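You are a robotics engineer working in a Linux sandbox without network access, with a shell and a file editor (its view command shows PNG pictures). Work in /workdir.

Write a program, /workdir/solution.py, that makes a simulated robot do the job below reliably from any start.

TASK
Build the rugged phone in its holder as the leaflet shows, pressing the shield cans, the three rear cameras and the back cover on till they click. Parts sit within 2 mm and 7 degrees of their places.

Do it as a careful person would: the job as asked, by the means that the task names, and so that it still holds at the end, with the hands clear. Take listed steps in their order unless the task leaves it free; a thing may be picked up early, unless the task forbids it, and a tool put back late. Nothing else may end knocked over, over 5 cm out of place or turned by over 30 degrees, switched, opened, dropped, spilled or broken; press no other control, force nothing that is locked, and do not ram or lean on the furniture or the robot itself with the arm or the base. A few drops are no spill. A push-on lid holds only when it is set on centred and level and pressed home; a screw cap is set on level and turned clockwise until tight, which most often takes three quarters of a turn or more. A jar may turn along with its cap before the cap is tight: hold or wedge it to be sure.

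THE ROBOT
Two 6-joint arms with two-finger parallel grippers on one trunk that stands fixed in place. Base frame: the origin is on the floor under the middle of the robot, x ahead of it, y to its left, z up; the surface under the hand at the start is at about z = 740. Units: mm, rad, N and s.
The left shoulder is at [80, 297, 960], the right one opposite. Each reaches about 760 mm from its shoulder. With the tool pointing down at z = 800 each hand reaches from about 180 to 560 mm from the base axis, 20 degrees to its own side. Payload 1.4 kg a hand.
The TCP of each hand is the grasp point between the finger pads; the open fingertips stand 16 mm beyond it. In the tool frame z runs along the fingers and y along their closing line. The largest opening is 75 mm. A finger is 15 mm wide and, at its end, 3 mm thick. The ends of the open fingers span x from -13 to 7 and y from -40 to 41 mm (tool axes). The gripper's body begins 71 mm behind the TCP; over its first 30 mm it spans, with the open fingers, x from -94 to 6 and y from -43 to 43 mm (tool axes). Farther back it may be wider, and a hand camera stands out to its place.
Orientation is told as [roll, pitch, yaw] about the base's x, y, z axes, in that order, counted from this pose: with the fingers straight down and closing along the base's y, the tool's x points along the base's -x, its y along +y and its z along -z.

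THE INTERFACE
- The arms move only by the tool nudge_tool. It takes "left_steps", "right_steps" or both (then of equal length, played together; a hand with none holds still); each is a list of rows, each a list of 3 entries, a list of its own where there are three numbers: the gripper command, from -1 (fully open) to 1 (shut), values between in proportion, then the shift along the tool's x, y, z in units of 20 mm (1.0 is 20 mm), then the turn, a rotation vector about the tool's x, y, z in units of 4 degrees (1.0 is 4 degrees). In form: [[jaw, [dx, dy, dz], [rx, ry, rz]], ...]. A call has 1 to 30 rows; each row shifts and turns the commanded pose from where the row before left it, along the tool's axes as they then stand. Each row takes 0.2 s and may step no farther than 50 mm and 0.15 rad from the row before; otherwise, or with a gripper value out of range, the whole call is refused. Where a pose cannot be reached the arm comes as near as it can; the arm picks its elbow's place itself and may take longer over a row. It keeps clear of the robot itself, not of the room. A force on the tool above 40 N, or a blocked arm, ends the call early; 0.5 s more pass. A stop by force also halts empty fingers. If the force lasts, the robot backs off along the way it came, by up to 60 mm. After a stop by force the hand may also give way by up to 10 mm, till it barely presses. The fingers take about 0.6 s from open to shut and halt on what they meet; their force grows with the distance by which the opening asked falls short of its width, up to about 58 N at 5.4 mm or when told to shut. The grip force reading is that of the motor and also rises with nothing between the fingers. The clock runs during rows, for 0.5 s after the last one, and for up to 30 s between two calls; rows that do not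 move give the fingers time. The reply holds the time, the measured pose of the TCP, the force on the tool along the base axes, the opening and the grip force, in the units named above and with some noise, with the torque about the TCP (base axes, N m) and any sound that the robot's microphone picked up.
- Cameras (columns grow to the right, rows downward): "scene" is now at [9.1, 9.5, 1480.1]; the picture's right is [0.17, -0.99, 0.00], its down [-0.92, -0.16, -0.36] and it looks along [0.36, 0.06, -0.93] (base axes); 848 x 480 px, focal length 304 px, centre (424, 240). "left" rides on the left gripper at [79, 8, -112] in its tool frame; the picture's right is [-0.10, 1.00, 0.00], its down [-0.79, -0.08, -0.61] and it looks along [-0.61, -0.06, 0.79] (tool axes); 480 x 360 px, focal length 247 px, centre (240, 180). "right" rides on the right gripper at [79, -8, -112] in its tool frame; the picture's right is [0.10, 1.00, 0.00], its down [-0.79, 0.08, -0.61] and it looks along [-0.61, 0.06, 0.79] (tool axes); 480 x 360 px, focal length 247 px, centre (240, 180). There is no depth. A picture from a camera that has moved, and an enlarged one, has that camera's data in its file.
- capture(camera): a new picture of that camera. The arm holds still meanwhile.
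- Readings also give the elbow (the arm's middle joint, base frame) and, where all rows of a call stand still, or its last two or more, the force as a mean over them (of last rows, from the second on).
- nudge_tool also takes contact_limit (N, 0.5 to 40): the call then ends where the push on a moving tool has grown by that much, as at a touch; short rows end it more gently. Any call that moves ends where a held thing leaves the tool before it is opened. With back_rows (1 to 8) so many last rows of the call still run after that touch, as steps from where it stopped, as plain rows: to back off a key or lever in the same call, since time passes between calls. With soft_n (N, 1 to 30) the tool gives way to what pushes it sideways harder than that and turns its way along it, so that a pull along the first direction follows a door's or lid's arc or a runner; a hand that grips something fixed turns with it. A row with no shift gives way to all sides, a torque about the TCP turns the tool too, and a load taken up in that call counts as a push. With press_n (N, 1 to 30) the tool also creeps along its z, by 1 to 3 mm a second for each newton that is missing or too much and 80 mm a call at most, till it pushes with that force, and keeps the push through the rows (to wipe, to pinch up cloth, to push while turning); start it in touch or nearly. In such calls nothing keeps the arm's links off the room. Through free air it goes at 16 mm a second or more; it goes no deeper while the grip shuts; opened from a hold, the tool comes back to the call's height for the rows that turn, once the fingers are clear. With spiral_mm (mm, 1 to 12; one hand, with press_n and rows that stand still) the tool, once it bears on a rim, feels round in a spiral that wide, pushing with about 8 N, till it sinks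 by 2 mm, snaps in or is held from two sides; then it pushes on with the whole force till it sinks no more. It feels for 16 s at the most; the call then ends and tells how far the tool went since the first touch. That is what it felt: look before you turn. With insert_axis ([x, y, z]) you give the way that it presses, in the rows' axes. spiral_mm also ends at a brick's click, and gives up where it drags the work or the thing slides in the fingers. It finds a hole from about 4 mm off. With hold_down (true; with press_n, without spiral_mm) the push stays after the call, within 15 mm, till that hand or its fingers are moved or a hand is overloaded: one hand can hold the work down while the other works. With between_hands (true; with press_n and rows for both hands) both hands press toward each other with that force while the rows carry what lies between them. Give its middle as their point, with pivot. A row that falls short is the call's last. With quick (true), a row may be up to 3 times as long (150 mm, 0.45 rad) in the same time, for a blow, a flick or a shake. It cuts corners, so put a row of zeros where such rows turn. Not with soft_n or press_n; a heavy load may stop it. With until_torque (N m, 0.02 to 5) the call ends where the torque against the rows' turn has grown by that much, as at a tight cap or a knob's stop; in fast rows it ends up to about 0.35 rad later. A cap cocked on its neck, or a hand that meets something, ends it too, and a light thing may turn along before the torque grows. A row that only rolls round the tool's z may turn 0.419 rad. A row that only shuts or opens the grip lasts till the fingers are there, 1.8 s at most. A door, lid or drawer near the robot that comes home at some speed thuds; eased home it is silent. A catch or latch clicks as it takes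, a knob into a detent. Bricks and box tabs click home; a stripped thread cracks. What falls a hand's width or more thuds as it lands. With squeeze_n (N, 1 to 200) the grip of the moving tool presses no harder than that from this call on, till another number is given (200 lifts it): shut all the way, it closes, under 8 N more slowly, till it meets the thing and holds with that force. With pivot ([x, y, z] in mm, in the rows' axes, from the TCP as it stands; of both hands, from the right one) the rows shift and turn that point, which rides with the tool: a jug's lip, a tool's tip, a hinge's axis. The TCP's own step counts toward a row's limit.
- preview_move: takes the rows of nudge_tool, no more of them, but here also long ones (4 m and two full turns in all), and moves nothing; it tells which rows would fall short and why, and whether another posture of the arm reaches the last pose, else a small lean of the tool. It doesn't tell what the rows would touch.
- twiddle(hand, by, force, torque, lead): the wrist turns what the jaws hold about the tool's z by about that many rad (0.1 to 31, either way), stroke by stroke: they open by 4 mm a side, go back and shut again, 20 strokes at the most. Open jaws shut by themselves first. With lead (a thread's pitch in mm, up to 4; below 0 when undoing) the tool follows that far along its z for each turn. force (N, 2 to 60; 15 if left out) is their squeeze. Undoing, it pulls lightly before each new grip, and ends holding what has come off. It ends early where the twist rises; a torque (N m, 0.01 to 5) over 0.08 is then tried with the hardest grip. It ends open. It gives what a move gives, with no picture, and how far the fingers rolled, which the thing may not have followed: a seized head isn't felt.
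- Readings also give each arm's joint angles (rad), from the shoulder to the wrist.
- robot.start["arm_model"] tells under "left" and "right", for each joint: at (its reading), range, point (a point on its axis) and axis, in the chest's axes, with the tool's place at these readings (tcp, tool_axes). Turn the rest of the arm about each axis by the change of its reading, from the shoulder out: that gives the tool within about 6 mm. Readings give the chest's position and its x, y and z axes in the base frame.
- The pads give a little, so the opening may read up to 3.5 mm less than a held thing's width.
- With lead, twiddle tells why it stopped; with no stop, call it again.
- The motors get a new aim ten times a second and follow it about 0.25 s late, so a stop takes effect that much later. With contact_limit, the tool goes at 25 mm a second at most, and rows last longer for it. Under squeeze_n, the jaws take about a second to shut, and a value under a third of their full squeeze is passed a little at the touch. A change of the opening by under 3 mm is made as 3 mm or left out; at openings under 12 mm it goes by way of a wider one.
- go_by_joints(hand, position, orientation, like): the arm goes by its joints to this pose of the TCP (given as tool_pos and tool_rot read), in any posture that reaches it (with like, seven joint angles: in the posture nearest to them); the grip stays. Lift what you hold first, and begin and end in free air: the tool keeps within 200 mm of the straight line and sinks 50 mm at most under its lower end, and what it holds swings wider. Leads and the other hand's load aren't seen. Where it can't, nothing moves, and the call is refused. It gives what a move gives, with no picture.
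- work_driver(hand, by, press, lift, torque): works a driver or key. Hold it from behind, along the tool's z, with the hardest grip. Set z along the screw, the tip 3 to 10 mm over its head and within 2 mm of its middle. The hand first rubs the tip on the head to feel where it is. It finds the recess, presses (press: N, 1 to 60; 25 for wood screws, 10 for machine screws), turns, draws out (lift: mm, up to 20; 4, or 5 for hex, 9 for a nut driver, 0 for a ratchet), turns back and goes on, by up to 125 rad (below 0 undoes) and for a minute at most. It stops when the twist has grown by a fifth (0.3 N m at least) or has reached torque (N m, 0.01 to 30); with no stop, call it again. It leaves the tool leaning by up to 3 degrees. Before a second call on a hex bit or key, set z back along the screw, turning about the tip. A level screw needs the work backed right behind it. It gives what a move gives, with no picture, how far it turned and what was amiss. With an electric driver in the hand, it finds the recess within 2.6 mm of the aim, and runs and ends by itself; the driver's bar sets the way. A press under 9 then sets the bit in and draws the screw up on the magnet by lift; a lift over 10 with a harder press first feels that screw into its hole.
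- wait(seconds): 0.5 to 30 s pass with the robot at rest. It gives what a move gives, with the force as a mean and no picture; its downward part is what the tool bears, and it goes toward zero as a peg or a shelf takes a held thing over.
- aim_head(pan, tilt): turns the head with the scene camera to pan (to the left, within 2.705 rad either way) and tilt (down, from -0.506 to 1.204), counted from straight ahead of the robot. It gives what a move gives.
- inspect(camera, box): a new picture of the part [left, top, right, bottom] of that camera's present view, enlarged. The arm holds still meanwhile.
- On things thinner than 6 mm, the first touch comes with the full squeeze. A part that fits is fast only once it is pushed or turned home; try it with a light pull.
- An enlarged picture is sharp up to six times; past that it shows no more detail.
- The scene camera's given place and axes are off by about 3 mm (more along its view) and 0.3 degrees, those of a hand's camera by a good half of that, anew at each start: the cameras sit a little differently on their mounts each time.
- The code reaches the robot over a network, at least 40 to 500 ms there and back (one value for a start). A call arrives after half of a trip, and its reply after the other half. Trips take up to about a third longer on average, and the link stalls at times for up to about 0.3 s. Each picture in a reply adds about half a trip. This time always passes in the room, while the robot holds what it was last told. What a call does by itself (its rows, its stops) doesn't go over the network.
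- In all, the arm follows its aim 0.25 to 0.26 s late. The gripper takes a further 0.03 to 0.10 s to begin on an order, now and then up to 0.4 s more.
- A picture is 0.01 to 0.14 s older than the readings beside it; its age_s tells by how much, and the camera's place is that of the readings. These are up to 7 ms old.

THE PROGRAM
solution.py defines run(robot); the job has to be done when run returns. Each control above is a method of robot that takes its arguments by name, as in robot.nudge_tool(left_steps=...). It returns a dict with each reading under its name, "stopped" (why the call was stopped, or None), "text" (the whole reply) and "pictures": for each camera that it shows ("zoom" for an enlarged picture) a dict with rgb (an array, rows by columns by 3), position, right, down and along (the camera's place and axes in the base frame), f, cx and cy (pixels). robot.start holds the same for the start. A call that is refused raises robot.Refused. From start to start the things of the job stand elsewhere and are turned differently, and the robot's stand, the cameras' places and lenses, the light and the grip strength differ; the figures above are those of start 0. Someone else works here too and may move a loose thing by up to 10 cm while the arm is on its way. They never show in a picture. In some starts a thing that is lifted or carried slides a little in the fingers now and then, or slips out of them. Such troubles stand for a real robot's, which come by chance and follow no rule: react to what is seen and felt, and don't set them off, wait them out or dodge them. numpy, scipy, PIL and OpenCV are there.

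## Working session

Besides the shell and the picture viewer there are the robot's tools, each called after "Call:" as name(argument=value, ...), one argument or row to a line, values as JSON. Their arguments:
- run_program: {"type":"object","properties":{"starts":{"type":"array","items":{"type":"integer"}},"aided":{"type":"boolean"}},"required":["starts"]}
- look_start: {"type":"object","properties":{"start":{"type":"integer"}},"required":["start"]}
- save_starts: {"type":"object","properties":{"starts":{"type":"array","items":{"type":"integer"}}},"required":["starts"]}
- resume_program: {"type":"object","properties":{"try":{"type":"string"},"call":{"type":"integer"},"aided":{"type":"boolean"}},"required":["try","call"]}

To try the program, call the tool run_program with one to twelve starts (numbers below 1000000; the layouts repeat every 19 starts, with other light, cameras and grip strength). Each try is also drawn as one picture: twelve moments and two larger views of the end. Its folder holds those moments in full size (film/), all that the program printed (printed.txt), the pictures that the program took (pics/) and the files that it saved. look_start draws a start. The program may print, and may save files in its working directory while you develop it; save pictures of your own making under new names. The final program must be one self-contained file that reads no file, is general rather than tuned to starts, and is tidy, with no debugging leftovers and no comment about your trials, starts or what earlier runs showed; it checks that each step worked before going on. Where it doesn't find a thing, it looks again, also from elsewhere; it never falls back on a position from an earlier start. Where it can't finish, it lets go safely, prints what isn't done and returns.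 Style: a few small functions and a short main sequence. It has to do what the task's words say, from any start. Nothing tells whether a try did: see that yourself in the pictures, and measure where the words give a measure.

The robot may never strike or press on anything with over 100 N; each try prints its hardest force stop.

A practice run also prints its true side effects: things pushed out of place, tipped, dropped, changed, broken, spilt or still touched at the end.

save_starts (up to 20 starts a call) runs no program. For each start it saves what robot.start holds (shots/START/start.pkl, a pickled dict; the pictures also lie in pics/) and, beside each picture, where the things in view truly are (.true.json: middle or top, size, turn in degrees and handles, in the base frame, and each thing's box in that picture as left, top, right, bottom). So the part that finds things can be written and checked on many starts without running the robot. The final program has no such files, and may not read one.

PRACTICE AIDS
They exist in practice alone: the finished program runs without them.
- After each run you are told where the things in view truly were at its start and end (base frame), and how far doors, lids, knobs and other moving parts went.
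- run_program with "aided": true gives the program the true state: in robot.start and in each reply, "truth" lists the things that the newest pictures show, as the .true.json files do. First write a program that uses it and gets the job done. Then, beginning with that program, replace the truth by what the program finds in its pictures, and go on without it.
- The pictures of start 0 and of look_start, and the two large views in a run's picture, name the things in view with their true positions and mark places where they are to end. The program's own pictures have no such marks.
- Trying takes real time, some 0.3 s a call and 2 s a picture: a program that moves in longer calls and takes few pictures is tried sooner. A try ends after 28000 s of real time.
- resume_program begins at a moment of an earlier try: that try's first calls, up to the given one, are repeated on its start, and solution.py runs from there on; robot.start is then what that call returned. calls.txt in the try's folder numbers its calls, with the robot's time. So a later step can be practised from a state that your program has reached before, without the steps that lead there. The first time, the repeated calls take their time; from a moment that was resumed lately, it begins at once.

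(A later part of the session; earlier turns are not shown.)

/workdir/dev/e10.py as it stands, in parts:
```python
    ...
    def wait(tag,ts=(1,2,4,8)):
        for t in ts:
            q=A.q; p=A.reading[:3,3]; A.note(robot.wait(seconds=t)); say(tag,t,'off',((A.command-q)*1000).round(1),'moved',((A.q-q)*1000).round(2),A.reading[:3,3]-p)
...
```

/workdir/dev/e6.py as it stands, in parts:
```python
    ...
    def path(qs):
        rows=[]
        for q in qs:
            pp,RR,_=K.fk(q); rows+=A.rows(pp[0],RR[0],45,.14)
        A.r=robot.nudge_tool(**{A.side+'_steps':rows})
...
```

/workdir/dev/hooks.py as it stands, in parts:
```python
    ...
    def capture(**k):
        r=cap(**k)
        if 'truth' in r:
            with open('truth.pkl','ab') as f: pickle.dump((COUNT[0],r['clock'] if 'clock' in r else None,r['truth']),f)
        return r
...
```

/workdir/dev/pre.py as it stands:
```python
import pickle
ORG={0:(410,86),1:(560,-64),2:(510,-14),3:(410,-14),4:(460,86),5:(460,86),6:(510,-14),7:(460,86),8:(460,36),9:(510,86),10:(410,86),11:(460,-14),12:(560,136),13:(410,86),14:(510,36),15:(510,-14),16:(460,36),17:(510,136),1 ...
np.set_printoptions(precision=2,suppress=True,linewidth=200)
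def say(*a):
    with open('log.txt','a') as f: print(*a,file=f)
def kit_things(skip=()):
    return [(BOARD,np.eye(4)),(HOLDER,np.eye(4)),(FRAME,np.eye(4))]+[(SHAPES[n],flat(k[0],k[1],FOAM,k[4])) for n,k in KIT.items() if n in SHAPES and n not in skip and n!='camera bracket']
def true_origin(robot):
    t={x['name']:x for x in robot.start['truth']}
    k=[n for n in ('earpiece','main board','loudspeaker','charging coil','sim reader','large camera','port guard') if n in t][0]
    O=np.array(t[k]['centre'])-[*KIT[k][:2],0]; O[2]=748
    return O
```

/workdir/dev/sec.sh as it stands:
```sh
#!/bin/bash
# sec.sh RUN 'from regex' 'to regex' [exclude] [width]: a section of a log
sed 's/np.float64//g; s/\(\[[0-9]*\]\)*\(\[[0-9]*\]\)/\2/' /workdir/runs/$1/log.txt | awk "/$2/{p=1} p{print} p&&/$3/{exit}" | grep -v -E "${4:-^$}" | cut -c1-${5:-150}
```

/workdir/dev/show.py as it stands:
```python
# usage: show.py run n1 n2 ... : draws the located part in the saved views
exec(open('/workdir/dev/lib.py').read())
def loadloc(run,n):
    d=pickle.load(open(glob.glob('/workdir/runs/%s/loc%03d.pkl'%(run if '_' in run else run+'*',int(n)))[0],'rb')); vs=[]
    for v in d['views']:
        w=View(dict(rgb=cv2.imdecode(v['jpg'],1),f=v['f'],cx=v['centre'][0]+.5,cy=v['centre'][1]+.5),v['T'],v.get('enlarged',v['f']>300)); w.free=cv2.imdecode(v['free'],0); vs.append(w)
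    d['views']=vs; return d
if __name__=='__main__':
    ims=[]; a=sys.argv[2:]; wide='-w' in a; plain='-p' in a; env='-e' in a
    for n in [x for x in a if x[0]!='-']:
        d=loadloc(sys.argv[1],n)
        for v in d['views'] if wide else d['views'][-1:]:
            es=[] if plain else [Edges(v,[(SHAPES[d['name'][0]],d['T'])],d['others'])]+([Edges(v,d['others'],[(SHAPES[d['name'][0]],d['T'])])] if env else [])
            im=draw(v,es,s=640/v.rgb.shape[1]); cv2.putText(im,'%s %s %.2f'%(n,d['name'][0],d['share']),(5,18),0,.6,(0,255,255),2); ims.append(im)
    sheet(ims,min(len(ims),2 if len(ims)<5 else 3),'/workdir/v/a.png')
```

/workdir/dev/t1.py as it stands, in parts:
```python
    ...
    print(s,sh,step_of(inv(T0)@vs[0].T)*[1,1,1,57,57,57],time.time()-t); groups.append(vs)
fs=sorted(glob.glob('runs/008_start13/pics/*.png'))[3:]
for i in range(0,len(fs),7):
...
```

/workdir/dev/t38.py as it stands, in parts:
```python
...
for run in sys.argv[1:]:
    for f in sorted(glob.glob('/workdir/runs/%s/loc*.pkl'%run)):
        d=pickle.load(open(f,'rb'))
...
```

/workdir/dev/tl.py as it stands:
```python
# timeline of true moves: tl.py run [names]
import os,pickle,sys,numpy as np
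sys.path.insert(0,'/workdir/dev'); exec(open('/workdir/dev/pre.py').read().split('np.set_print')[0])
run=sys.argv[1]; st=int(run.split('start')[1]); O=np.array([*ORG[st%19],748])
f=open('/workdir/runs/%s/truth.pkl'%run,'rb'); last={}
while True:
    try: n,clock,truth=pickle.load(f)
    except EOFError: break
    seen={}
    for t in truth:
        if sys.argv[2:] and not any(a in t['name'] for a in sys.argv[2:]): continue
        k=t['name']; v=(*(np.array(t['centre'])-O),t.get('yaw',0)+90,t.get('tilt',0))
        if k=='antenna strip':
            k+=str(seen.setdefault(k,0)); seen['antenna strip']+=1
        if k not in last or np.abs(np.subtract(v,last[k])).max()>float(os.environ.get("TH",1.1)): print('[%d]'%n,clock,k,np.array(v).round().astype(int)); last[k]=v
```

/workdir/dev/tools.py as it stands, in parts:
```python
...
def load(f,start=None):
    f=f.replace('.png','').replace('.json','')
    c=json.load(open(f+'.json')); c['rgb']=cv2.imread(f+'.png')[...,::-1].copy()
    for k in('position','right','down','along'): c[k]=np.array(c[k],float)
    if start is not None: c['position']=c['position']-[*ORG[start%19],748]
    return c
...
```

```bash
cd /workdir; head -30 runs/048_start19/log.txt | cut -c1-200 | sed 's/np.float64//g; s/\(\[[0-9]*\]\)*\(\[[0-9]*\]\)/\2/'; dev/sec.sh 048_start19 'DONE charging' 'GAVE' 'settle' 170 | head -20; python3 dev/tl.py 048_start19 cover
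```

```text
[2]mat scene [414.94  85.62 748.27] 0.15 0.61
first look left [0.74] [ -0.01  -0.    -0.01  -0.01   0.     0.03   0.     0.    -0.   414.84  87.42 748.49   0.04]
first look right [0.84] [  0.01  -0.02  -0.    -0.04   0.02   0.04   0.     0.    -0.   421.82  85.77 750.76   0.37]
[3]  search back cover [-124.4    0.     0. ] 0.367 [-195.17   44.62    0.  ] -6
[8]   examined back cover [0.63 0.17 0.41 0.19] [-195.45   43.74    0.45] -5.9 lean 0.5 evidence 0.6 ground [0. 0.]
[9]   level 0.65 [-195.31   43.68    0.01] -5.8
[10]  search camera bracket [-132.  160.    0.] 0.287 [-195.08  198.46    0.  ] 72
[15]   examined camera bracket [0.48 0.03 0.38 0.04] [-194.13  197.14    0.52] 70.2 lean 0.6 evidence 0.45 ground [0. 0.]
[16]   level 0.44 [-193.99  197.45    0.02] 70.2
tips right 0.068 [-2.61  1.23  2.26]
tips right 0.059 [-2.57  1.23  2.22]
tips left 0.029 [-0.84 -0.23  0.49]
tips left 0.03 [-0.79 -0.23  0.42]
main board left 0 5 cost 0.2 [(22.0), (12.0)]  clock 169.1
[17]    see [0.76 0.73] 0.75 [-0.17  0.03  0.04] [-0.1  0.  -0. ]
    settle 0 [ 1.44 -1.3  14.5 ]
    settle 1 [-0.5  -0.03 -0.68]
    settle 2 [-1.19 -0.12 -0.18]
[18]    see [0.74 0.72] 0.71 [ 0.02 -0.01  0.  ] [-0.  -0.1  0. ]
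    settle 0 [-1.12 -0.04 -0.2 ]
  gripped 34.1 of 35 in hand [ 0.73 -0.07  0.11] [ 0.01 -0.15 -0.17]
    settle 0 [-0.37  1.24  3.64]
    settle 1 [ 0.   -0.45  0.34]
  down 0 rim 7.9 1.9 [0.86 0.76] [-0.46  0.43  0.76] [-0.1  0.   0.2] F [-1.8 -1.1  5.4]  width 34.1
[19]    see [0.86 0.77] 0.73 [-0.04 -0.06  0.23] [-0.2 -0.  -0.2]
  left [-0.5   0.36  0.23] [-0.2 -0.  -0. ]
DONE main board 163
headphone socket left 270 5 cost 0.75 [(22.0), (12.0)]  clock 207.3
[20]    see [0.66 0.65] 0.86 [ 0.13 -0.36 -0.  ] [ 0.  -0.  -0.3]
    settle 0 [ 1.56  1.09 14.92]
DONE charging coil 1041
FAILED back cover no grip suits the back cover [('left', 49.4), ('right', 17.0)] False
[83]   examined back cover [0.71 0.15 0.43 0.18] [-195.11   44.4    -0.73] -5.9 lean 0.4 evidence 0.58 ground [0. 0.]
[84]   level 0.67 [-195.23   44.57   -0.02] -6.0
AGAIN back cover [-195.23   44.57  -15.42] [-0.4  0.1 -6. ]
FAILED back cover no grip suits the back cover [('left', 74.9), ('right', 74.9)] False
[89]   examined back cover [0.7  0.17 0.39 0.19] [-194.88   44.34   -0.84] -5.9 lean 0.4 evidence 0.57 ground [0. 0.]
[90]   level 0.66 [-195.04   44.5    -0.02] -6.0
AGAIN back cover [-195.04   44.5   -15.42] [-0.3  0.1 -6. ]
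FAILED back cover no grip suits the back cover [('left', 74.9), ('right', 74.9)] False
[95]   examined back cover [0.59 0.13 0.35 0.15] [-194.87   44.36   -1.34] -5.7 lean 0.5 evidence 0.58 ground [0. 0.]
[96]   level 0.63 [-195.04   44.46   -0.01] -6.1
AGAIN back cover [-195.04   44.46  -15.41] [-0.3  0.  -6.1]
FAILED back cover no grip suits the back cover [('left', 74.9), ('right', 74.9)] False
[101]   examined back cover [0.65 0.12 0.36 0.16] [-194.68   44.23   -0.92] -5.9 lean 0.5 evidence 0.58 ground [0. 0.]
[102]   level 0.64 [-194.99   44.34   -0.01] -6.1
AGAIN back cover [-194.99   44.34  -15.41] [-0.3  0.  -6.1]
FAILED back cover no grip suits the back cover [('left', 74.9), ('right', 74.9)] False
[107]   examined back cover [0.51 0.12 0.33 0.13] [-195.14   44.32   -0.83] -5.9 lean 0.3 evidence 0.57 ground [0. 0.]
[108]   level 0.52 [-195.29   44.34   -0.01] -6.0
[2] None rugged back cover [-195   44   12   -6    0]
```

```bash
cd /workdir; for r in runs/0{3,4}*_start*; do [ -f $r/truth.pkl ] && echo $(basename $r) $(TH=15 python3 dev/tl.py $(basename $r) cover bracket | sed 's/None//; s/rugged back//; s/camera//' | head -5 | tr '\n' ' ' | tr -s ' '); done | cut -c1-220; grep -h "slipped" runs/0{3,4}*/log.txt | sed 's/np.float64//g; s/\[[0-9]*\]//g' | cut -c1-60 | sort | uniq -c; cat dev/t40.py; cat dev/lib.py | head -30
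```

```text
034_start20 [0] bracket [-154 355 1 183 24]
034_start22 [0] bracket [-171 247 3 168 0]
034_start31 [0] bracket [-19 315 3 210 0] [72] bracket [-160 240 8 105 0] [77] bracket [ 3 47 41 -1 1] [81] bracket [ 0 47 22 0 0] [86] bracket [-15 45 31 0 16]
034_start38 [0] bracket [-194 197 3 70 0]
039_start20 [0] bracket [-154 355 1 183 24] [93] bracket [-158 240 11 75 3] [96] bracket [ 2 50 42 0 1] [96] bracket [ 4 48 25 0 0]
039_start22 [0] bracket [-171 247 3 168 0] [37] bracket [-185 313 3 176 0]
039_start31 [0] bracket [-19 315 3 210 0] [80] bracket [-158 240 11 105 0] [83] bracket [ 1 49 41 0 1] [83] bracket [ 0 48 22 0 0]
039_start38 [0] bracket [-194 197 3 70 0]
043_start20 [0] bracket [-154 355 1 183 24] [74] bracket [-159 239 11 75 1] [79] bracket [ 0 50 40 0 0] [79] bracket [ 0 47 22 0 0]
043_start22 [0] bracket [-171 247 3 168 0] [52] bracket [-140 260 12 75 0] [55] bracket [ 1 47 41 0 1] [55] bracket [ 0 48 22 0 0]
043_start23 [0] bracket [-81 145 5 265 7] [102] bracket [ 0 49 38 0 3] [148] bracket [ 1 18 32 180 141] [148] bracket [ -1 16 27 179 180] [200] bracket [-165 216 14 -1 179]
043_start28 [0] bracket [-172 184 5 212 8] [48] bracket [-161 238 9 91 2] [51] bracket [ 1 47 42 0 0] [51] bracket [-1 48 22 0 0]
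043_start31 [0] bracket [-19 315 3 210 0] [52] bracket [-160 241 10 105 0] [55] bracket [ 0 49 39 0 0] [55] bracket [ 0 47 23 0 1]
043_start38 [0] bracket [-194 197 3 70 0] [10] bracket [-192 280 3 70 0]
046_start23 [0] bracket [-81 145 5 265 7] [44] bracket [ 1 48 39 0 0] [44] bracket [ 0 48 22 0 0]
046_start31 [0] bracket [-19 315 3 210 0] [68] bracket [-159 239 11 105 0] [71] bracket [-1 49 37 0 0]
046_start32 [0] bracket [-190 258 3 268 0] [55] bracket [-99 99 10 225 0] [58] bracket [ 1 51 39 0 1] [58] bracket [-1 48 22 0 0]
046_start38 [0] bracket [-194 197 3 70 0] [68] bracket [ 1 44 42 0 0] [68] bracket [ 0 48 22 0 0]
048_start19 [0] bracket [-194 197 3 70 0] [2] cover [-195 44 12 -6 0] [46] bracket [-2 44 39 0 0] [46] bracket [ 0 47 22 0 0]
048_start24 [0] bracket [-22 338 3 26 0] [59] bracket [ 2 49 38 0 1] [59] bracket [ 1 47 22 0 1]
048_start29 [0] bracket [-201 140 3 -36 0] [47] bracket [ 3 48 42 0 1] [47] bracket [-2 48 25 0 0]
048_start35 [0] bracket [-176 339 3 137 6] [58] bracket [ 2 49 40 0 1] [58] bracket [ 1 47 23 0 1]
048_start36 [0] bracket [-179 203 3 225 0] [51] bracket [-159 239 9 105 0] [54] bracket [ 1 47 39 0 0] [54] bracket [-1 48 22 0 0]
048_start39 [0] bracket [-154 355 1 183 24] [60] bracket [-180 260 11 75 2] [64] bracket [ 1 50 42 0 1] [64] bracket [ 1 47 22 0 0]
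048_start47 [0] bracket [-172 184 5 212 8] [51] bracket [-161 238 10 90 1] [54] bracket [ 3 49 41 0 1] [54] bracket [ 1 47 23 0 1]
048_start52 [0] bracket [-46 177 8 163 9] [2] cover [-152 57 12 -70 0] [17] bracket [-160 240 11 90 0]
# planner for the bracket near the robot
exec(open('/workdir/dev/t17.py').read().split("if __name__")[0])
for n,x,y,yaw in ((0,216,283,70),(0,218,366,70),(13,220,344,268),(10,209,226,-36),(3,239,233,168),(0,200,200,45),(0,205,100,-135),(0,195,250,0),(0,195,250,90)):
  out=[]
  for seed in range(4):
    arms=fake_arms(n); rng=np.random.default_rng(seed)
    for a in arms: a.errors[:6]=rng.normal(0,0.025,6)*(seed>0)
    where={k:flat(x,y,FOAM,yaw) for k,(x,y,_,_,yaw) in KIT.items()}
    name='camera bracket'
    for k in list(PARTS)[:9]: where[k]=(where[PARTS[k][1]] if PARTS[k][1] else np.eye(4))@pose(PARTS[k][0])
    where[name]=flat(x-ORG[n][0],y-ORG[n][1],0,yaw); where['back cover']=flat(-130,-20,0,0); goal=pose(PARTS[name][0])
    things=[(BOARD,np.eye(4)),(HOLDER,np.eye(4)),(FRAME,np.eye(4))]+[(SHAPES[k],T) for k,T in where.items() if k!=name]
    txt=''
    for leg in range(3):
        try: g,to=plan(arms,name,where[name],goal,things)
        except Failed as e: txt+='FAIL'; break
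        txt+='%s%d/%d%s:%.0f'%(g.arm.side[0],g.yaw,g.tilt,'s%d'%np.hypot(*g.axes[:2,3]) if g.axes[:2,3].any() else '',g.cost); where[name]=to
        if to is goal: break
        txt+='>'
    try: a,h=best_hand(arms,np.array([x-ORG[n][0],y-ORG[n][1],0]),(-10,40,-55)); txt+=' E(%s %d %d)'%(a.side[0],yaw_of(h),lean_of(h))
    except Failed: txt+=' EFAIL'
    out.append(txt)
  print(n,x,y,yaw,' | '.join(out),flush=True)
import glob,json,pickle,os,sys,time
for f in sorted(glob.glob('/workdir/src/[a-x]_*.py')): exec(compile(open(f).read(),f,'exec'))
np.set_printoptions(precision=2,suppress=True,linewidth=160)
ORG={0:(410,86),1:(560,-64),2:(510,-14),3:(410,-14),4:(460,86),5:(460,86),6:(510,-14),7:(460,86),8:(460,36),9:(510,86),10:(410,86),11:(460,-14),12:(560,136),13:(410,86),14:(510,36),15:(510,-14),16:(460,36),17:(510,136),18:(510,86)}
def loadpic(f):
    f=f.replace('.png','').replace('.json','')
    c=json.load(open(f+'.json')); c['rgb']=cv2.imread(f+'.png')[...,::-1].copy(); return c
def loadview(f,start):
    c=loadpic(f); v=View(c,pose(-np.array([*ORG[start%19],748.]))@camera_pose(c)); v.name=f; return v
def kit_things(skip=()):
    return [(BOARD,np.eye(4)),(HOLDER,np.eye(4)),(FRAME,np.eye(4))]+[(SHAPES[n],flat(k[0],k[1],FOAM,k[4])) for n,k in KIT.items() if n in SHAPES and n not in skip and n!='camera bracket']
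def draw(view,edges,s=2,reach=3):
    im=cv2.resize(view.rgb.astype(np.uint8)[...,::-1],None,fx=s,fy=s,interpolation=cv2.INTER_CUBIC)
    m=cv2.resize(view.free,im.shape[1::-1],interpolation=cv2.INTER_NEAREST)==0
    im[m]=im[m]//2+np.array([60,0,60],np.uint8)
    for e in edges:
        if not len(e.points): continue
        f,st=peaks(e.responses(reach),np.zeros(len(e.points)),1.0)
        for p,ok in zip(view.pixels(e.points),(st>.35)&(abs(f)<1.2)):
            cv2.circle(im,tuple(np.rint(((p+.5)*s-.5)*16).astype(int)),16,(0,255,0) if ok else (0,0,255),-1,cv2.LINE_AA,4)
    return im
def sheet(ims,cols,out):
    h=max(i.shape[0] for i in ims); w=max(i.shape[1] for i in ims)
    M=np.zeros((-(-len(ims)//cols)*h,cols*w,3),np.uint8)
    for k,i in enumerate(ims): M[k//cols*h:k//cols*h+i.shape[0],k%cols*w:k%cols*w+i.shape[1]]=i
    cv2.imwrite(out,M)
def rectify(v,T,x0,x1,y0,y1,s=8,grid=5,gain=1.):
    # picture right = +x, up = +y in the frame T
    xs=np.arange(x0,x1,1/s)+.5/s; ys=np.arange(y1,y0,-1/s)-.5/s
    P=np.stack(np.broadcast_arrays(xs[None,:],ys[:,None],0.),-1)
```

```bash
cd /workdir; for r in runs/04[368]_start*; do s=${r##*start}; echo $s L$((s%19)) $(grep -m1 -A1 "examined back cover" $r/log.txt | grep -o "level.*"); done | sort -k2; python3 - <<'E'
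import json,glob
exec(open('/workdir/dev/pre.py').read().split('np.set_print')[0])
for n in range(19):
    out={}
    for f in glob.glob('/workdir/shots/%d/pics/*.true.json'%n):
        d=json.load(open(f)); d=d if isinstance(d,list) else d.get('things',d)
        for t in d:
            if 'cover' in t['name'] or 'bracket' in t['name']: out[t['name'][-5:]]=(t['centre'],t.get('yaw'),t.get('handles'))
    print(n,ORG[n],out)
E
```

```text
19 L0 level 0.65 [-195.31 43.68 0.01] -5.8
38 L0 level 0.75 [-195.14 44. -0.02] -5.9
38 L0 level 0.77 [-195.12 43.82 -0.03] -5.8
20 L1 level 0.93 [-183.85 6.85 -0.05] 4.0
39 L1 level 0.95 [-183.8 6.92 -0.04] 4.0
29 L10 level 0.91 [-142.14 -0.38 -0.03] -0.2
31 L12 level 0.87 [-135.07 -21.55 -0.03] -179.0
31 L12 level 0.89 [-135.07 -21.6 -0.03] -179.1
32 L13 level 0.85 [-159.05 30.91 -0.02] 44.8
52 L14 level 0.82 [-152.65 57.09 -0.02] -70.1
35 L16 level 0.92 [-119.21 -24.97 -0.04] 3.7
36 L17 level 0.91 [-152.83 42.59 -0.03] 152.9
22 L3 level 0.87 [-144.89 37.08 -0.03] 148.7
23 L4
23 L4 level 0.94 [-142.19 -0. -0.04] -0.0
24 L5 level 0.95 [-160.33 -21.82 -0.05] -12.6
47 L9
28 L9 level 0.92 [-142.16 -0.22 -0.04] -0.0
0 (410, 86) {'acket': ([216.0, 283.0, 751.0], -20.0, None)}
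1 (560, -64) {'acket': ([406.0, 291.0, 749.0], 93.0, None)}
2 (510, -14) {'acket': ([354.0, 327.0, 751.0], 157.0, None)}
3 (410, -14) {'acket': ([239.0, 233.0, 751.0], 78.0, None)}
4 (460, 86) {'acket': ([379.0, 231.0, 753.0], 175.0, None)}
5 (460, 86) {'acket': ([438.0, 424.0, 751.0], -64.0, None)}
6 (510, -14) {'acket': ([295.0, 186.0, 751.0], -35.0, None)}
7 (460, 86) {'acket': ([282.0, 428.0, 751.0], 118.0, None)}
8 (460, 36) {'acket': ([299.0, 296.0, 751.0], -106.0, None)}
9 (510, 86) {'acket': ([338.0, 270.0, 753.0], 122.0, None)}
10 (410, 86) {'acket': ([209.0, 226.0, 751.0], -126.0, None)}
11 (460, -14) {'acket': ([290.0, 271.0, 751.0], -139.0, None)}
12 (560, 136) {'acket': ([541.0, 451.0, 751.0], 120.0, None)}
13 (410, 86) {'acket': ([220.0, 344.0, 751.0], 178.0, None)}
14 (510, 36) {'acket': ([464.0, 213.0, 756.0], 73.0, None)}
15 (510, -14) {'acket': ([349.0, 281.0, 751.0], 136.0, None)}
16 (460, 36) {'acket': ([284.0, 375.0, 751.0], 47.0, None)}
17 (510, 136) {'acket': ([331.0, 339.0, 751.0], 135.0, None)}
18 (510, 86) {'acket': ([328.0, 305.0, 751.0], -129.0, None)}
```

```bash
cd /workdir; awk '$2>1033 && $2<1090' runs/048_start36/calls.txt | tr '\n' ';'; dev/sec.sh 048_start36 'far antenna strip left 270' 'FAILED' 'xxx' 170 | head -20; python3 dev/show.py 048_start36 84 85 -p; ls runs/048_start36/pics | tail -3;  ls runs/048_start36/pics | wc -l
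```

```text
639 1033.5 s nudge_tool;640 1034.3 s go_by_joints;641 1034.4 s preview_move;642 1040.2 s nudge_tool;643 1040.2 s capture;644 1040.4 s inspect;645 1043.6 s nudge_tool;646 1046.6 s nudge_tool;647 1049.6 s nudge_tool;648 1049.6 s capture;649 1049.8 s inspect;650 1053.0 s nudge_tool;651 1053.1 s capture;652 1053.2 s inspect;653 1055.4 s nudge_tool;654 1057.0 s nudge_tool;655 1057.9 s go_by_joints;656 1062.1 s nudge_tool;657 1062.1 s capture;658 1062.4 s inspect;659 1065.8 s nudge_tool;660 1068.8 s nudge_tool;661 1068.8 s capture;662 1069.0 s inspect;663 1070.2 s nudge_tool;664 1071.4 s nudge_tool;665 1073.0 s nudge_tool;666 1073.0 s capture;667 1073.3 s inspect;668 1075.4 s nudge_tool;669 1076.2 s go_by_joints;670 1076.2 s preview_move;671 1082.8 s nudge_tool;672 1083.8 s nudge_tool;673 1084.5 s go_by_joints;674 1084.6 s preview_move;far antenna strip left 270 5 cost 0.2 [(22.0), (12.0)]  clock 1033.5
[83]    see [0.71 0.71] 0.72 [0.1  0.47 0.  ] [0. 0. 0.]
    settle 0 [-0.22 -1.09 12.86]
    settle 1 [0.17 0.66 0.1 ]
[84]    see [0.7  0.67] 0.58 [ 0.04  0.05 -0.  ] [ 0.  0. -0.]
    settle 0 [0.71 0.9  0.49]
  gripped 3.8 of 5 in hand [-0.11 -0.84  0.02] [ 0.   -0.04 -0.06]
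    settle 0 [ 1.51 -0.91  2.69]
    settle 1 [ 0.22 -0.66 -0.74]
  down 0 rim 1.5 1.7 [0.65 0.57] [-0.08 -0.73 -1.06] [-0.2  0.2  0. ] F [-4.9  1.3  4.3]  width 3.8
[85]    see [0.68 0.63] 0.2 [ 0.5   0.2  -0.01] [-0.5  0.2 -0.6] | 0.35 [ 0.61  1.77 -0.04] [ 0.8  0.1 -0.7] ev 0.29
  left [-0.08 -0.73  0.  ] [0. 0. 0.]
FAILED far antenna strip the far antenna strip lies amiss [('left', 16.8), ('right', 31.9)] False
889_left.png
890_zoom.json
890_zoom.png
640
```

```bash
cd /workdir; cd runs/048_start36/pics; python3 - <<'E'
import cv2,numpy as np,glob
fs=[f for f in sorted(glob.glob('*zoom.png')) if 640<int(f[:3])<670]; print(fs)
ims=[cv2.resize(cv2.imread(f),(640,480),interpolation=cv2.INTER_CUBIC) for f in fs[-4:]]
cv2.imwrite('/workdir/v/a.png',np.vstack([np.hstack(ims[:2]),np.hstack(ims[2:])]))
E
```

```text
['644_zoom.png', '648_zoom.png', '654_zoom.png', '658_zoom.png', '664_zoom.png', '669_zoom.png']
```

View /workdir/v/a.png

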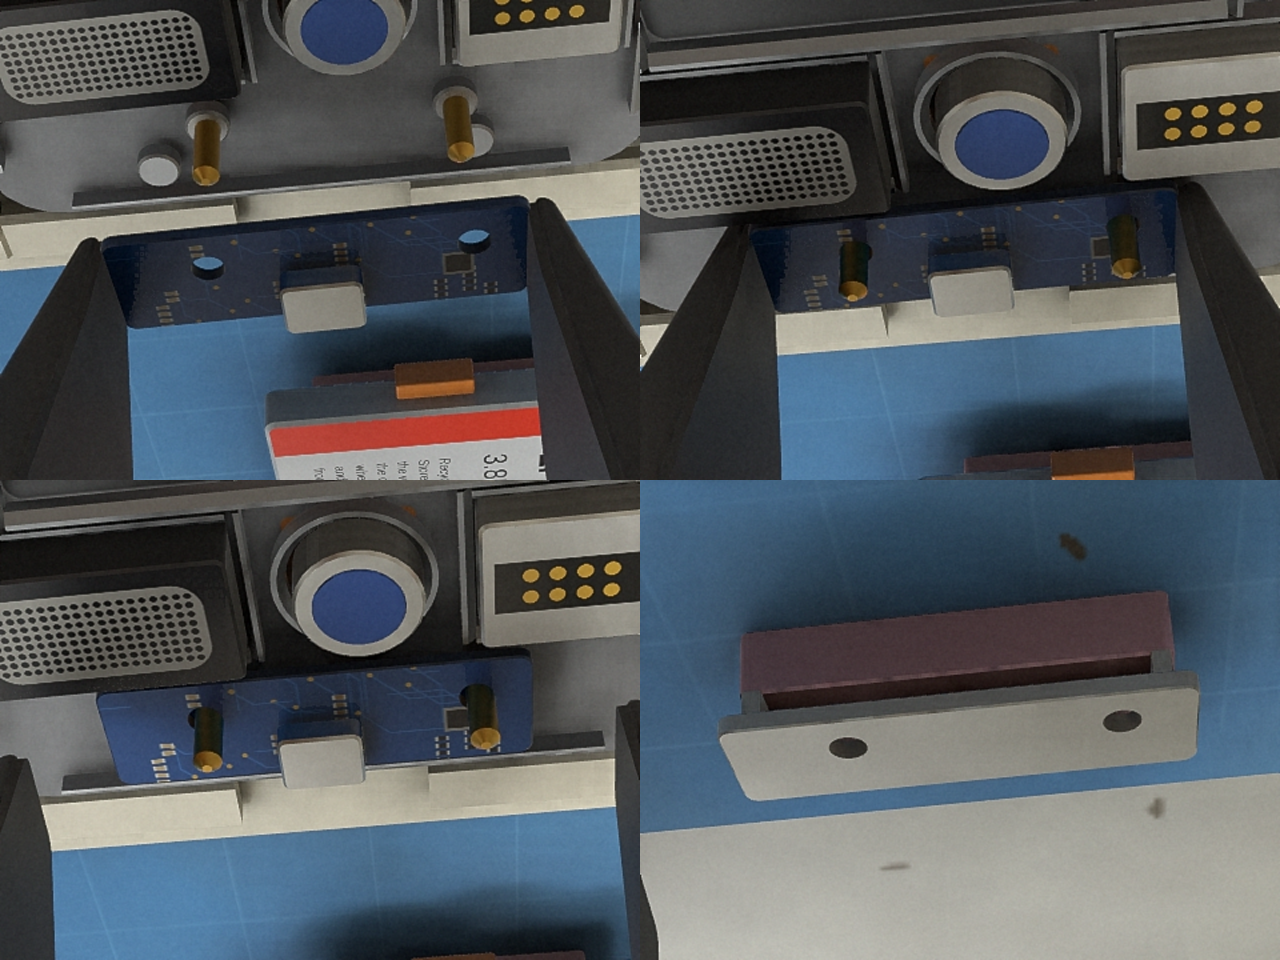

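```bash
cd /workdir; cat > dev/pic.py <<'E'
# pic.py RUN call... : the pictures that the given calls took
import sys,glob,cv2,numpy as np,os
run='/workdir/runs/'+sys.argv[1]
calls=[l.split() for l in open(run+'/calls.txt')]
shots=[int(c[0]) for c in calls if c[-1] in('capture','inspect')]
fs=[f for f in sorted(glob.glob(run+'/pics/*.png'),key=lambda f:int(os.path.basename(f).split('_')[0])) if not os.path.basename(f).startswith('000')]
fs=fs[-len(shots):]
ims=[]
for n in sys.argv[2:]:
    im=cv2.resize(cv2.imread(fs[shots.index(int(n))]),(640,480),interpolation=cv2.INTER_CUBIC); cv2.putText(im,n,(5,18),0,.6,(0,255,255),2); ims.append(im)
ims+=[0*ims[0]]*(len(ims)%2)
cv2.imwrite('/workdir/v/a.png',np.vstack([np.hstack(ims[k:k+2]) for k in range(0,len(ims),2)]))
E
python3 dev/pic.py 048_start36 652 658 662 667
```

```text
(no output)
```

View /workdir/v/a.png

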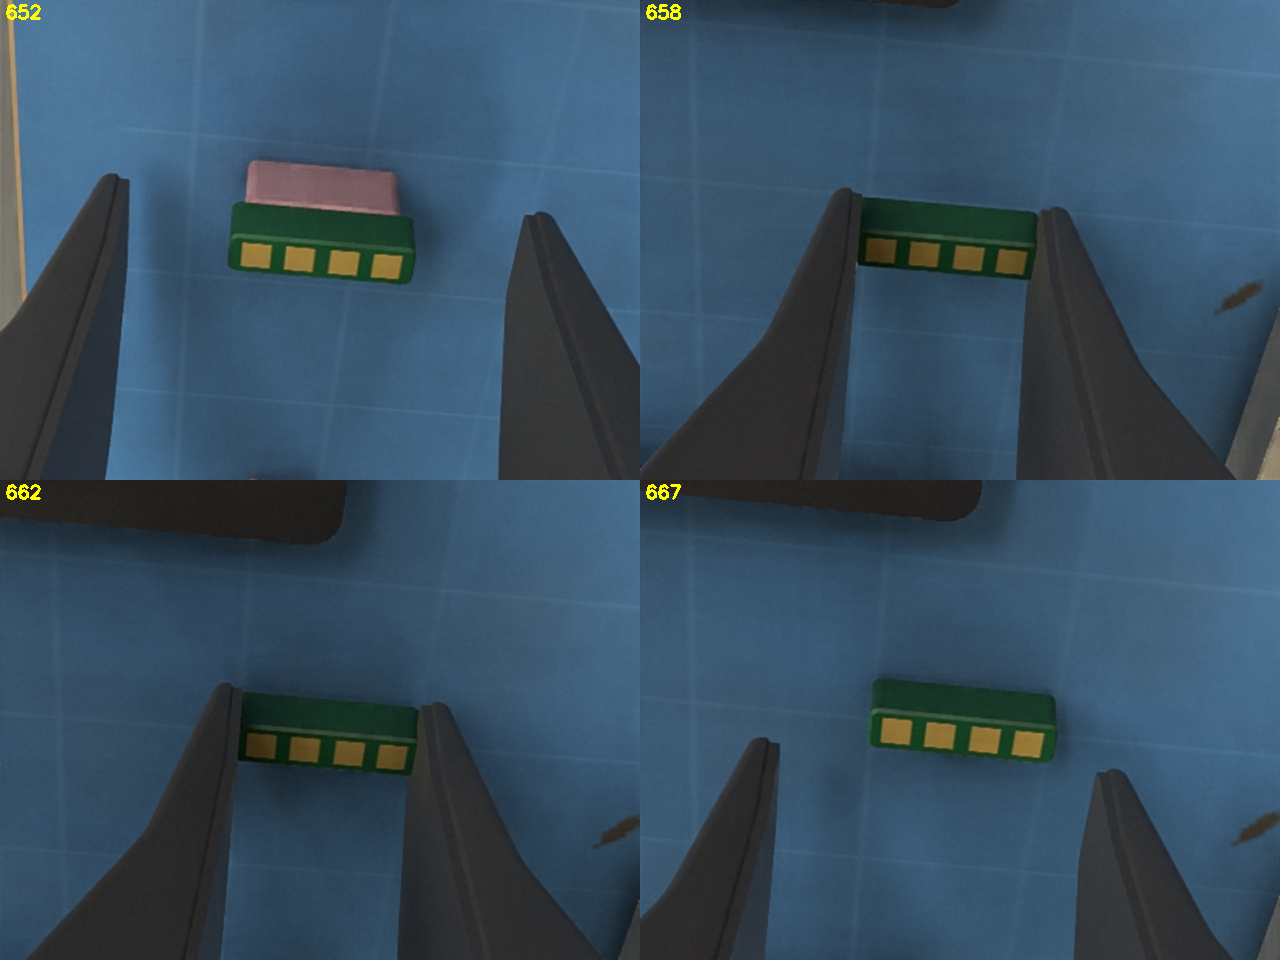

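```bash
cd /workdir; awk '$1>674 && $1<706' runs/048_start36/calls.txt | tr '\n' ';'; python3 dev/pic.py 048_start36 $(awk '$1>674 && $1<706 && $4=="inspect" {print $1}' runs/048_start36/calls.txt | tail -4)
```

```text
675 1091.2 s nudge_tool;676 1092.0 s nudge_tool;677 1092.0 s capture;678 1092.2 s inspect;679 1095.4 s nudge_tool;680 1095.5 s capture;681 1095.7 s inspect;682 1098.2 s nudge_tool;683 1099.8 s nudge_tool;684 1100.6 s go_by_joints;685 1104.8 s nudge_tool;686 1104.8 s capture;687 1105.1 s inspect;688 1108.5 s nudge_tool;689 1111.5 s nudge_tool;690 1111.6 s capture;691 1111.9 s inspect;692 1113.8 s nudge_tool;693 1115.3 s nudge_tool;694 1116.9 s nudge_tool;695 1117.0 s capture;696 1117.3 s inspect;697 1119.5 s nudge_tool;698 1120.2 s go_by_joints;699 1126.4 s nudge_tool;700 1126.5 s capture;701 1126.8 s inspect;702 1128.0 s go_by_joints;703 1131.4 s nudge_tool;704 1131.5 s capture;705 1131.8 s inspect;
```

View /workdir/v/a.png

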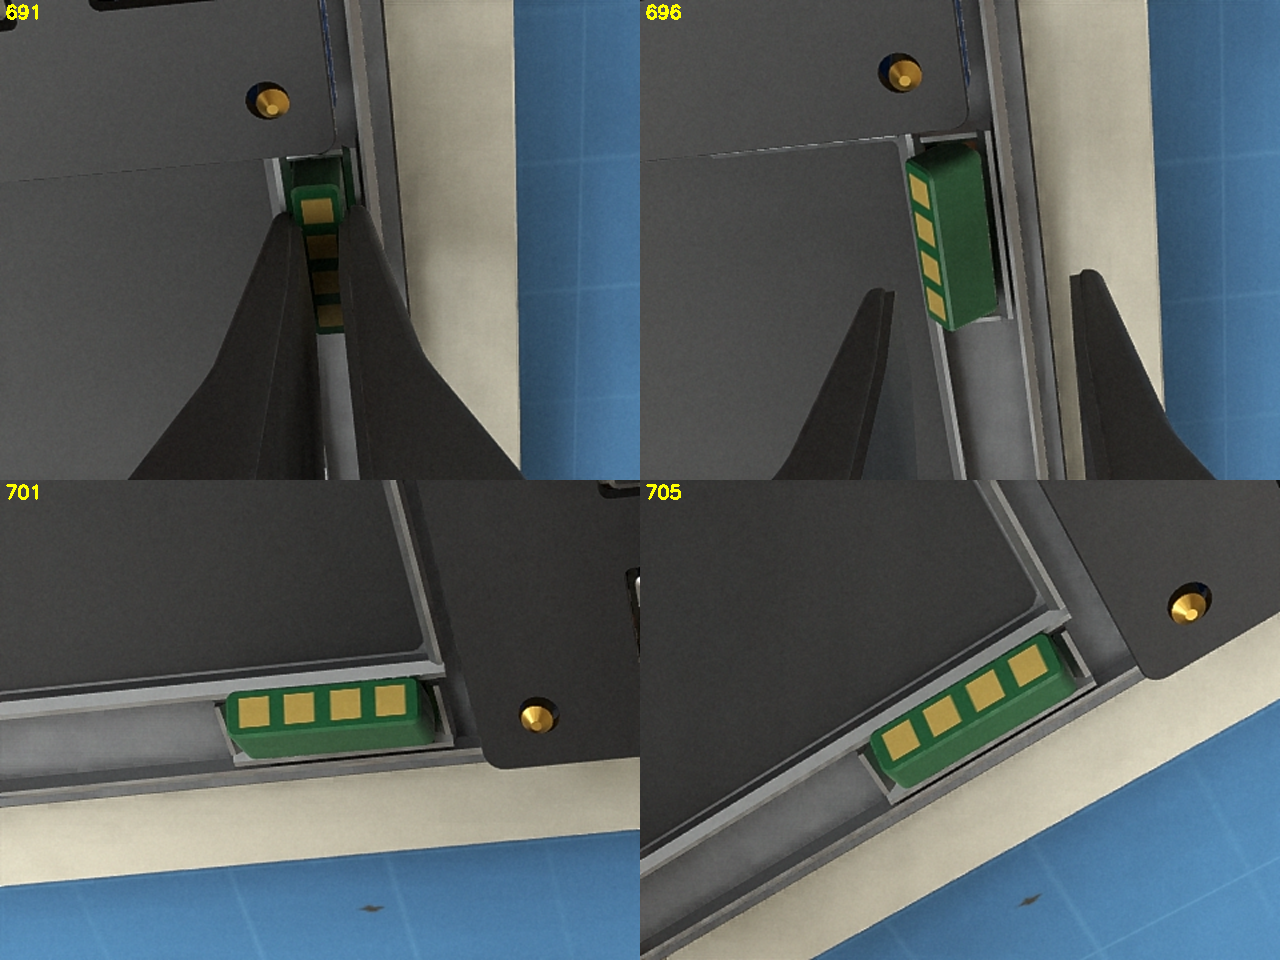

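```bash
cd /workdir; cat > solution.py <<'E'
def show(robot,r,tag):
    t=[x for x in robot.capture(camera='left')['truth'] if 'antenna' in x['name']]
    robot.inspect(camera='left',box=[180,110,300,200])
    print(tag,r['left_tool_pos'],r['left_tool_rot'],r['left_force'],r['left_width'],[(x['centre'],x.get('tilt')) for x in t][:1])
def run(robot):
    show(robot,robot.start,'start')
    for w in (6,9,12,17):
        show(robot,robot.nudge_tool(left_steps=[[1-w/37.5,[0,0,0],[0,0,0]]]*2),'open%d'%w)
E
```

```text
(no output)
```

Call:
resume_program(
  try="048_start36",
  call=692,
  aided=true,
)

```text
start 36: the program ran to its end; ended at 1120 s after 14 calls; force stops 0; side effects: none; picture: runs/051_start36/film.png
truly, at the start (base frame, mm): earpiece middle [553.0, 361.0, 759.0], turned 0.0 degrees; selfie camera middle [553.0, 411.0, 759.0], turned -90.0 degrees; headphone socket middle [553.0, 458.0, 759.0], turned -90.0 degrees; loudspeaker middle [553.0, -119.0, 759.0], turned -90.0 degrees; vibration motor middle [553.0, -179.0, 759.0], turned -90.0 degrees; sim reader middle [488.0, -119.0, 759.0], turned 0.0 degrees; antenna strip middle [498.0, -179.0, 759.0], turned -90.0 degrees; antenna strip middle [453.0, -179.0, 759.0], turned -90.0 degrees; main board middle [513.0, 296.0, 758.0], turned -90.0 degrees; camera bracket middle [331.0, 339.0, 751.0], turned 135.0 degrees; charge port board middle [383.0, -119.0, 758.0], turned -90.0 degrees; port guard middle [383.0, -179.0, 759.0], turned -90.0 degrees; flat battery middle [523.0, -32.0, 760.0], turned -90.0 degrees; charging coil middle [388.0, -34.0, 758.0], turned -90.0 degrees; long shield can middle [483.0, 361.0, 758.0], turned -90.0 degrees; short shield can middle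 [483.0, 411.0, 758.0], turned 0.0 degrees
truly, at the end (base frame, mm): earpiece middle [511.0, 210.0, 767.0], turned -91.0 degrees; selfie camera middle [537.0, 210.0, 767.0], turned -90.0 degrees; headphone socket middle [485.0, 210.0, 767.0], turned -89.0 degrees; loudspeaker middle [489.0, 79.0, 767.0], turned -90.0 degrees; vibration motor middle [516.0, 80.0, 767.0], turned -89.0 degrees; sim reader middle [536.0, 80.0, 766.0], turned -90.0 degrees; antenna strip middle [543.0, 150.0, 767.0], turned -90.0 degrees; antenna strip middle [453.0, -179.0, 759.0], turned -90.0 degrees; main board middle [511.0, 184.0, 768.0], turned -90.0 degrees; camera bracket middle [510.0, 184.0, 771.0], turned -90.0 degrees; charge port board middle [510.0, 62.0, 768.0], turned -90.0 degrees; port guard middle [510.0, 62.0, 770.0], turned -90.0 degrees; flat battery middle [523.0, -32.0, 760.0], turned -90.0 degrees; charging coil middle [388.0, -34.0, 758.0], turned -90.0 degrees; large camera middle [488.0, 190.0, 772.0], turned -89.0 degrees; medium camera middle [512.0, 190.0, 772.0], turned -90.0 degrees
start [546.0, 150.1, 786.9] [0.0, -0.11, -1.557] [5.7, -3.0, 0.9] 3.8 [([546.0, 149.0, 770.0], 1)]
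open6 [542.7, 149.9, 783.9] [-0.012, -0.108, -1.555] [-3.8, 0.4, 0.6] 7.4 [([543.0, 150.0, 767.0], 63)]
open9 [542.8, 149.9, 783.9] [-0.012, -0.108, -1.555] [-2.8, 1.3, -0.4] 7.4 [([543.0, 150.0, 767.0], 63)]
open12 [544.2, 149.1, 782.7] [-0.004, -0.112, -1.557] [1.7, -0.9, -0.2] 12.5 [([543.0, 150.0, 767.0], 64)]
open17 [543.7, 149.5, 782.6] [-0.007, -0.11, -1.555] [-3.1, 0.8, -0.5] 17.5 [([543.0, 150.0, 767.0], 64)]
```

```bash
cd /workdir; cat > solution.py <<'E'
def show(r,tag):
    print(tag,r['clock'],r['left_tool_pos'],r['left_tool_rot'],r['left_force'],r['left_width'],r['left_joint angles'],r['text'].splitlines()[-1][:150])
def run(robot):
    show(robot.start,'start')
    for k in range(3): show(robot.wait(seconds=0.5),'wait')
    for k in range(3): show(robot.nudge_tool(left_steps=[[1,[0,0,0],[0,0,0]]]*2),'still')
    for k in range(2): show(robot.nudge_tool(left_steps=[[0.55,[0,0,0],[0,0,0]]]*2),'open')
E
```

```text
(no output)
```

Call:
resume_program(
  try="048_start36",
  call=692,
)

```text
start 36: the program ran to its end; ended at 1122 s after 8 calls; force stops 0; side effects: none; picture: runs/052_start36/film.png
truly, at the start (base frame, mm): earpiece middle [553.0, 361.0, 759.0], turned 0.0 degrees; selfie camera middle [553.0, 411.0, 759.0], turned -90.0 degrees; headphone socket middle [553.0, 458.0, 759.0], turned -90.0 degrees; loudspeaker middle [553.0, -119.0, 759.0], turned -90.0 degrees; vibration motor middle [553.0, -179.0, 759.0], turned -90.0 degrees; sim reader middle [488.0, -119.0, 759.0], turned 0.0 degrees; antenna strip middle [498.0, -179.0, 759.0], turned -90.0 degrees; antenna strip middle [453.0, -179.0, 759.0], turned -90.0 degrees; main board middle [513.0, 296.0, 758.0], turned -90.0 degrees; camera bracket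 middle [331.0, 339.0, 751.0], turned 135.0 degrees; charge port board middle [383.0, -119.0, 758.0], turned -90.0 degrees; port guard middle [383.0, -179.0, 759.0], turned -90.0 degrees; flat battery middle [523.0, -32.0, 760.0], turned -90.0 degrees; charging coil middle [388.0, -34.0, 758.0], turned -90.0 degrees; long shield can middle [483.0, 361.0, 758.0], turned -90.0 degrees; short shield can middle [483.0, 411.0, 758.0], turned 0.0 degrees
truly, at the end (base frame, mm): earpiece middle [510.0, 210.0, 767.0], turned -90.0 degrees; selfie camera middle [536.0, 210.0, 767.0], turned -90.0 degrees; headphone socket middle [484.0, 210.0, 767.0], turned -89.0 degrees; loudspeaker middle [490.0, 79.0, 767.0], turned -89.0 degrees; vibration motor middle [516.0, 80.0, 767.0], turned -90.0 degrees; sim reader middle [536.0, 80.0, 766.0], turned -90.0 degrees; antenna strip middle [542.0, 150.0, 767.0], turned -87.0 degrees; antenna strip middle [453.0, -179.0, 759.0], turned -90.0 degrees; main board middle [510.0, 184.0, 768.0], turned -90.0 degrees; camera bracket middle [510.0, 184.0, 771.0], turned -90.0 degrees; charge port board middle [510.0, 62.0, 768.0], turned -90.0 degrees; port guard middle [510.0, 62.0, 770.0], turned -90.0 degrees; flat battery middle [523.0, -32.0, 760.0], turned -90.0 degrees; charging coil middle [388.0, -34.0, 758.0], turned -90.0 degrees; large camera middle [487.0, 190.0, 772.0], turned -89.0 degrees; medium camera middle [511.0, 190.0, 772.0], turned -90.0 degrees
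start 1113.8 [546.0, 150.1, 786.9] [0.0, -0.11, -1.557] [5.7, -3.0, 0.9] 3.8 [0.346, 1.176, 0.0, 0.754, 1.171, 1.468, -1.21] chest axes: [[1.0, 0.0, 0.0], [0.0, 1.0, 0.0], [0.0, 0.0, 1.0]]
wait 1114.8 [545.7, 149.4, 785.8] [0.0, -0.11, -1.559] [1.0, -1.0, 0.4] 3.8 [0.347, 1.178, 0.0, 0.757, 1.168, 1.466, -1.21] chest axes: [[1.0, 0.0, 0.0], [0.0, 1.0, 0.0], [0.0, 0.0, 1.0]]
wait 1115.9 [545.7, 149.4, 785.8] [0.0, -0.11, -1.559] [1.5, -0.1, 0.0] 3.8 [0.347, 1.178, 0.0, 0.757, 1.168, 1.466, -1.21] chest axes: [[1.0, 0.0, 0.0], [0.0, 1.0, 0.0], [0.0, 0.0, 1.0]]
wait 1116.9 [545.7, 149.4, 785.7] [-0.002, -0.11, -1.559] [0.6, -0.7, -0.3] 3.8 [0.347, 1.178, 0.0, 0.757, 1.168, 1.466, -1.21] chest axes: [[1.0, 0.0, 0.0], [0.0, 1.0, 0.0], [0.0, 0.0, 1.0]]
still 1117.9 [545.6, 149.4, 785.7] [-0.002, -0.11, -1.559] [1.5, -1.3, 0.3] 3.8 [0.347, 1.178, 0.0, 0.757, 1.168, 1.466, -1.21] chest axes: [[1.0, 0.0, 0.0], [0.0, 1.0, 0.0], [0.0, 0.0, 1.0]]
still 1118.9 [545.6, 149.4, 785.7] [-0.002, -0.11, -1.559] [1.1, -0.1, 0.5] 3.8 [0.347, 1.178, 0.0, 0.757, 1.168, 1.466, -1.21] chest axes: [[1.0, 0.0, 0.0], [0.0, 1.0, 0.0], [0.0, 0.0, 1.0]]
still 1119.8 [545.6, 149.4, 785.6] [-0.002, -0.11, -1.559] [2.2, -0.3, 0.4] 3.8 [0.347, 1.178, 0.0, 0.757, 1.168, 1.466, -1.21] chest axes: [[1.0, 0.0, 0.0], [0.0, 1.0, 0.0], [0.0, 0.0, 1.0]]
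open 1121.0 [544.9, 150.0, 783.5] [-0.004, -0.11, -1.559] [1.9, -0.3, -0.5] 16.8 [0.347, 1.178, 0.0, 0.766, 1.161, 1.466, -1.21] chest axes: [[1.0, 0.0, 0.0], [0.0, 1.0, 0.0], [0.0, 0.0, 1.0]]
open 1122.0 [544.9, 150.0, 783.5] [-0.004, -0.11, -1.559] [3.4, -1.1, -0.2] 16.8 [0.347, 1.178, 0.0, 0.768, 1.161, 1.466, -1.21] chest axes: [[1.0, 0.0, 0.0], [0.0, 1.0, 0.0], [0.0, 0.0, 1.0]]
```

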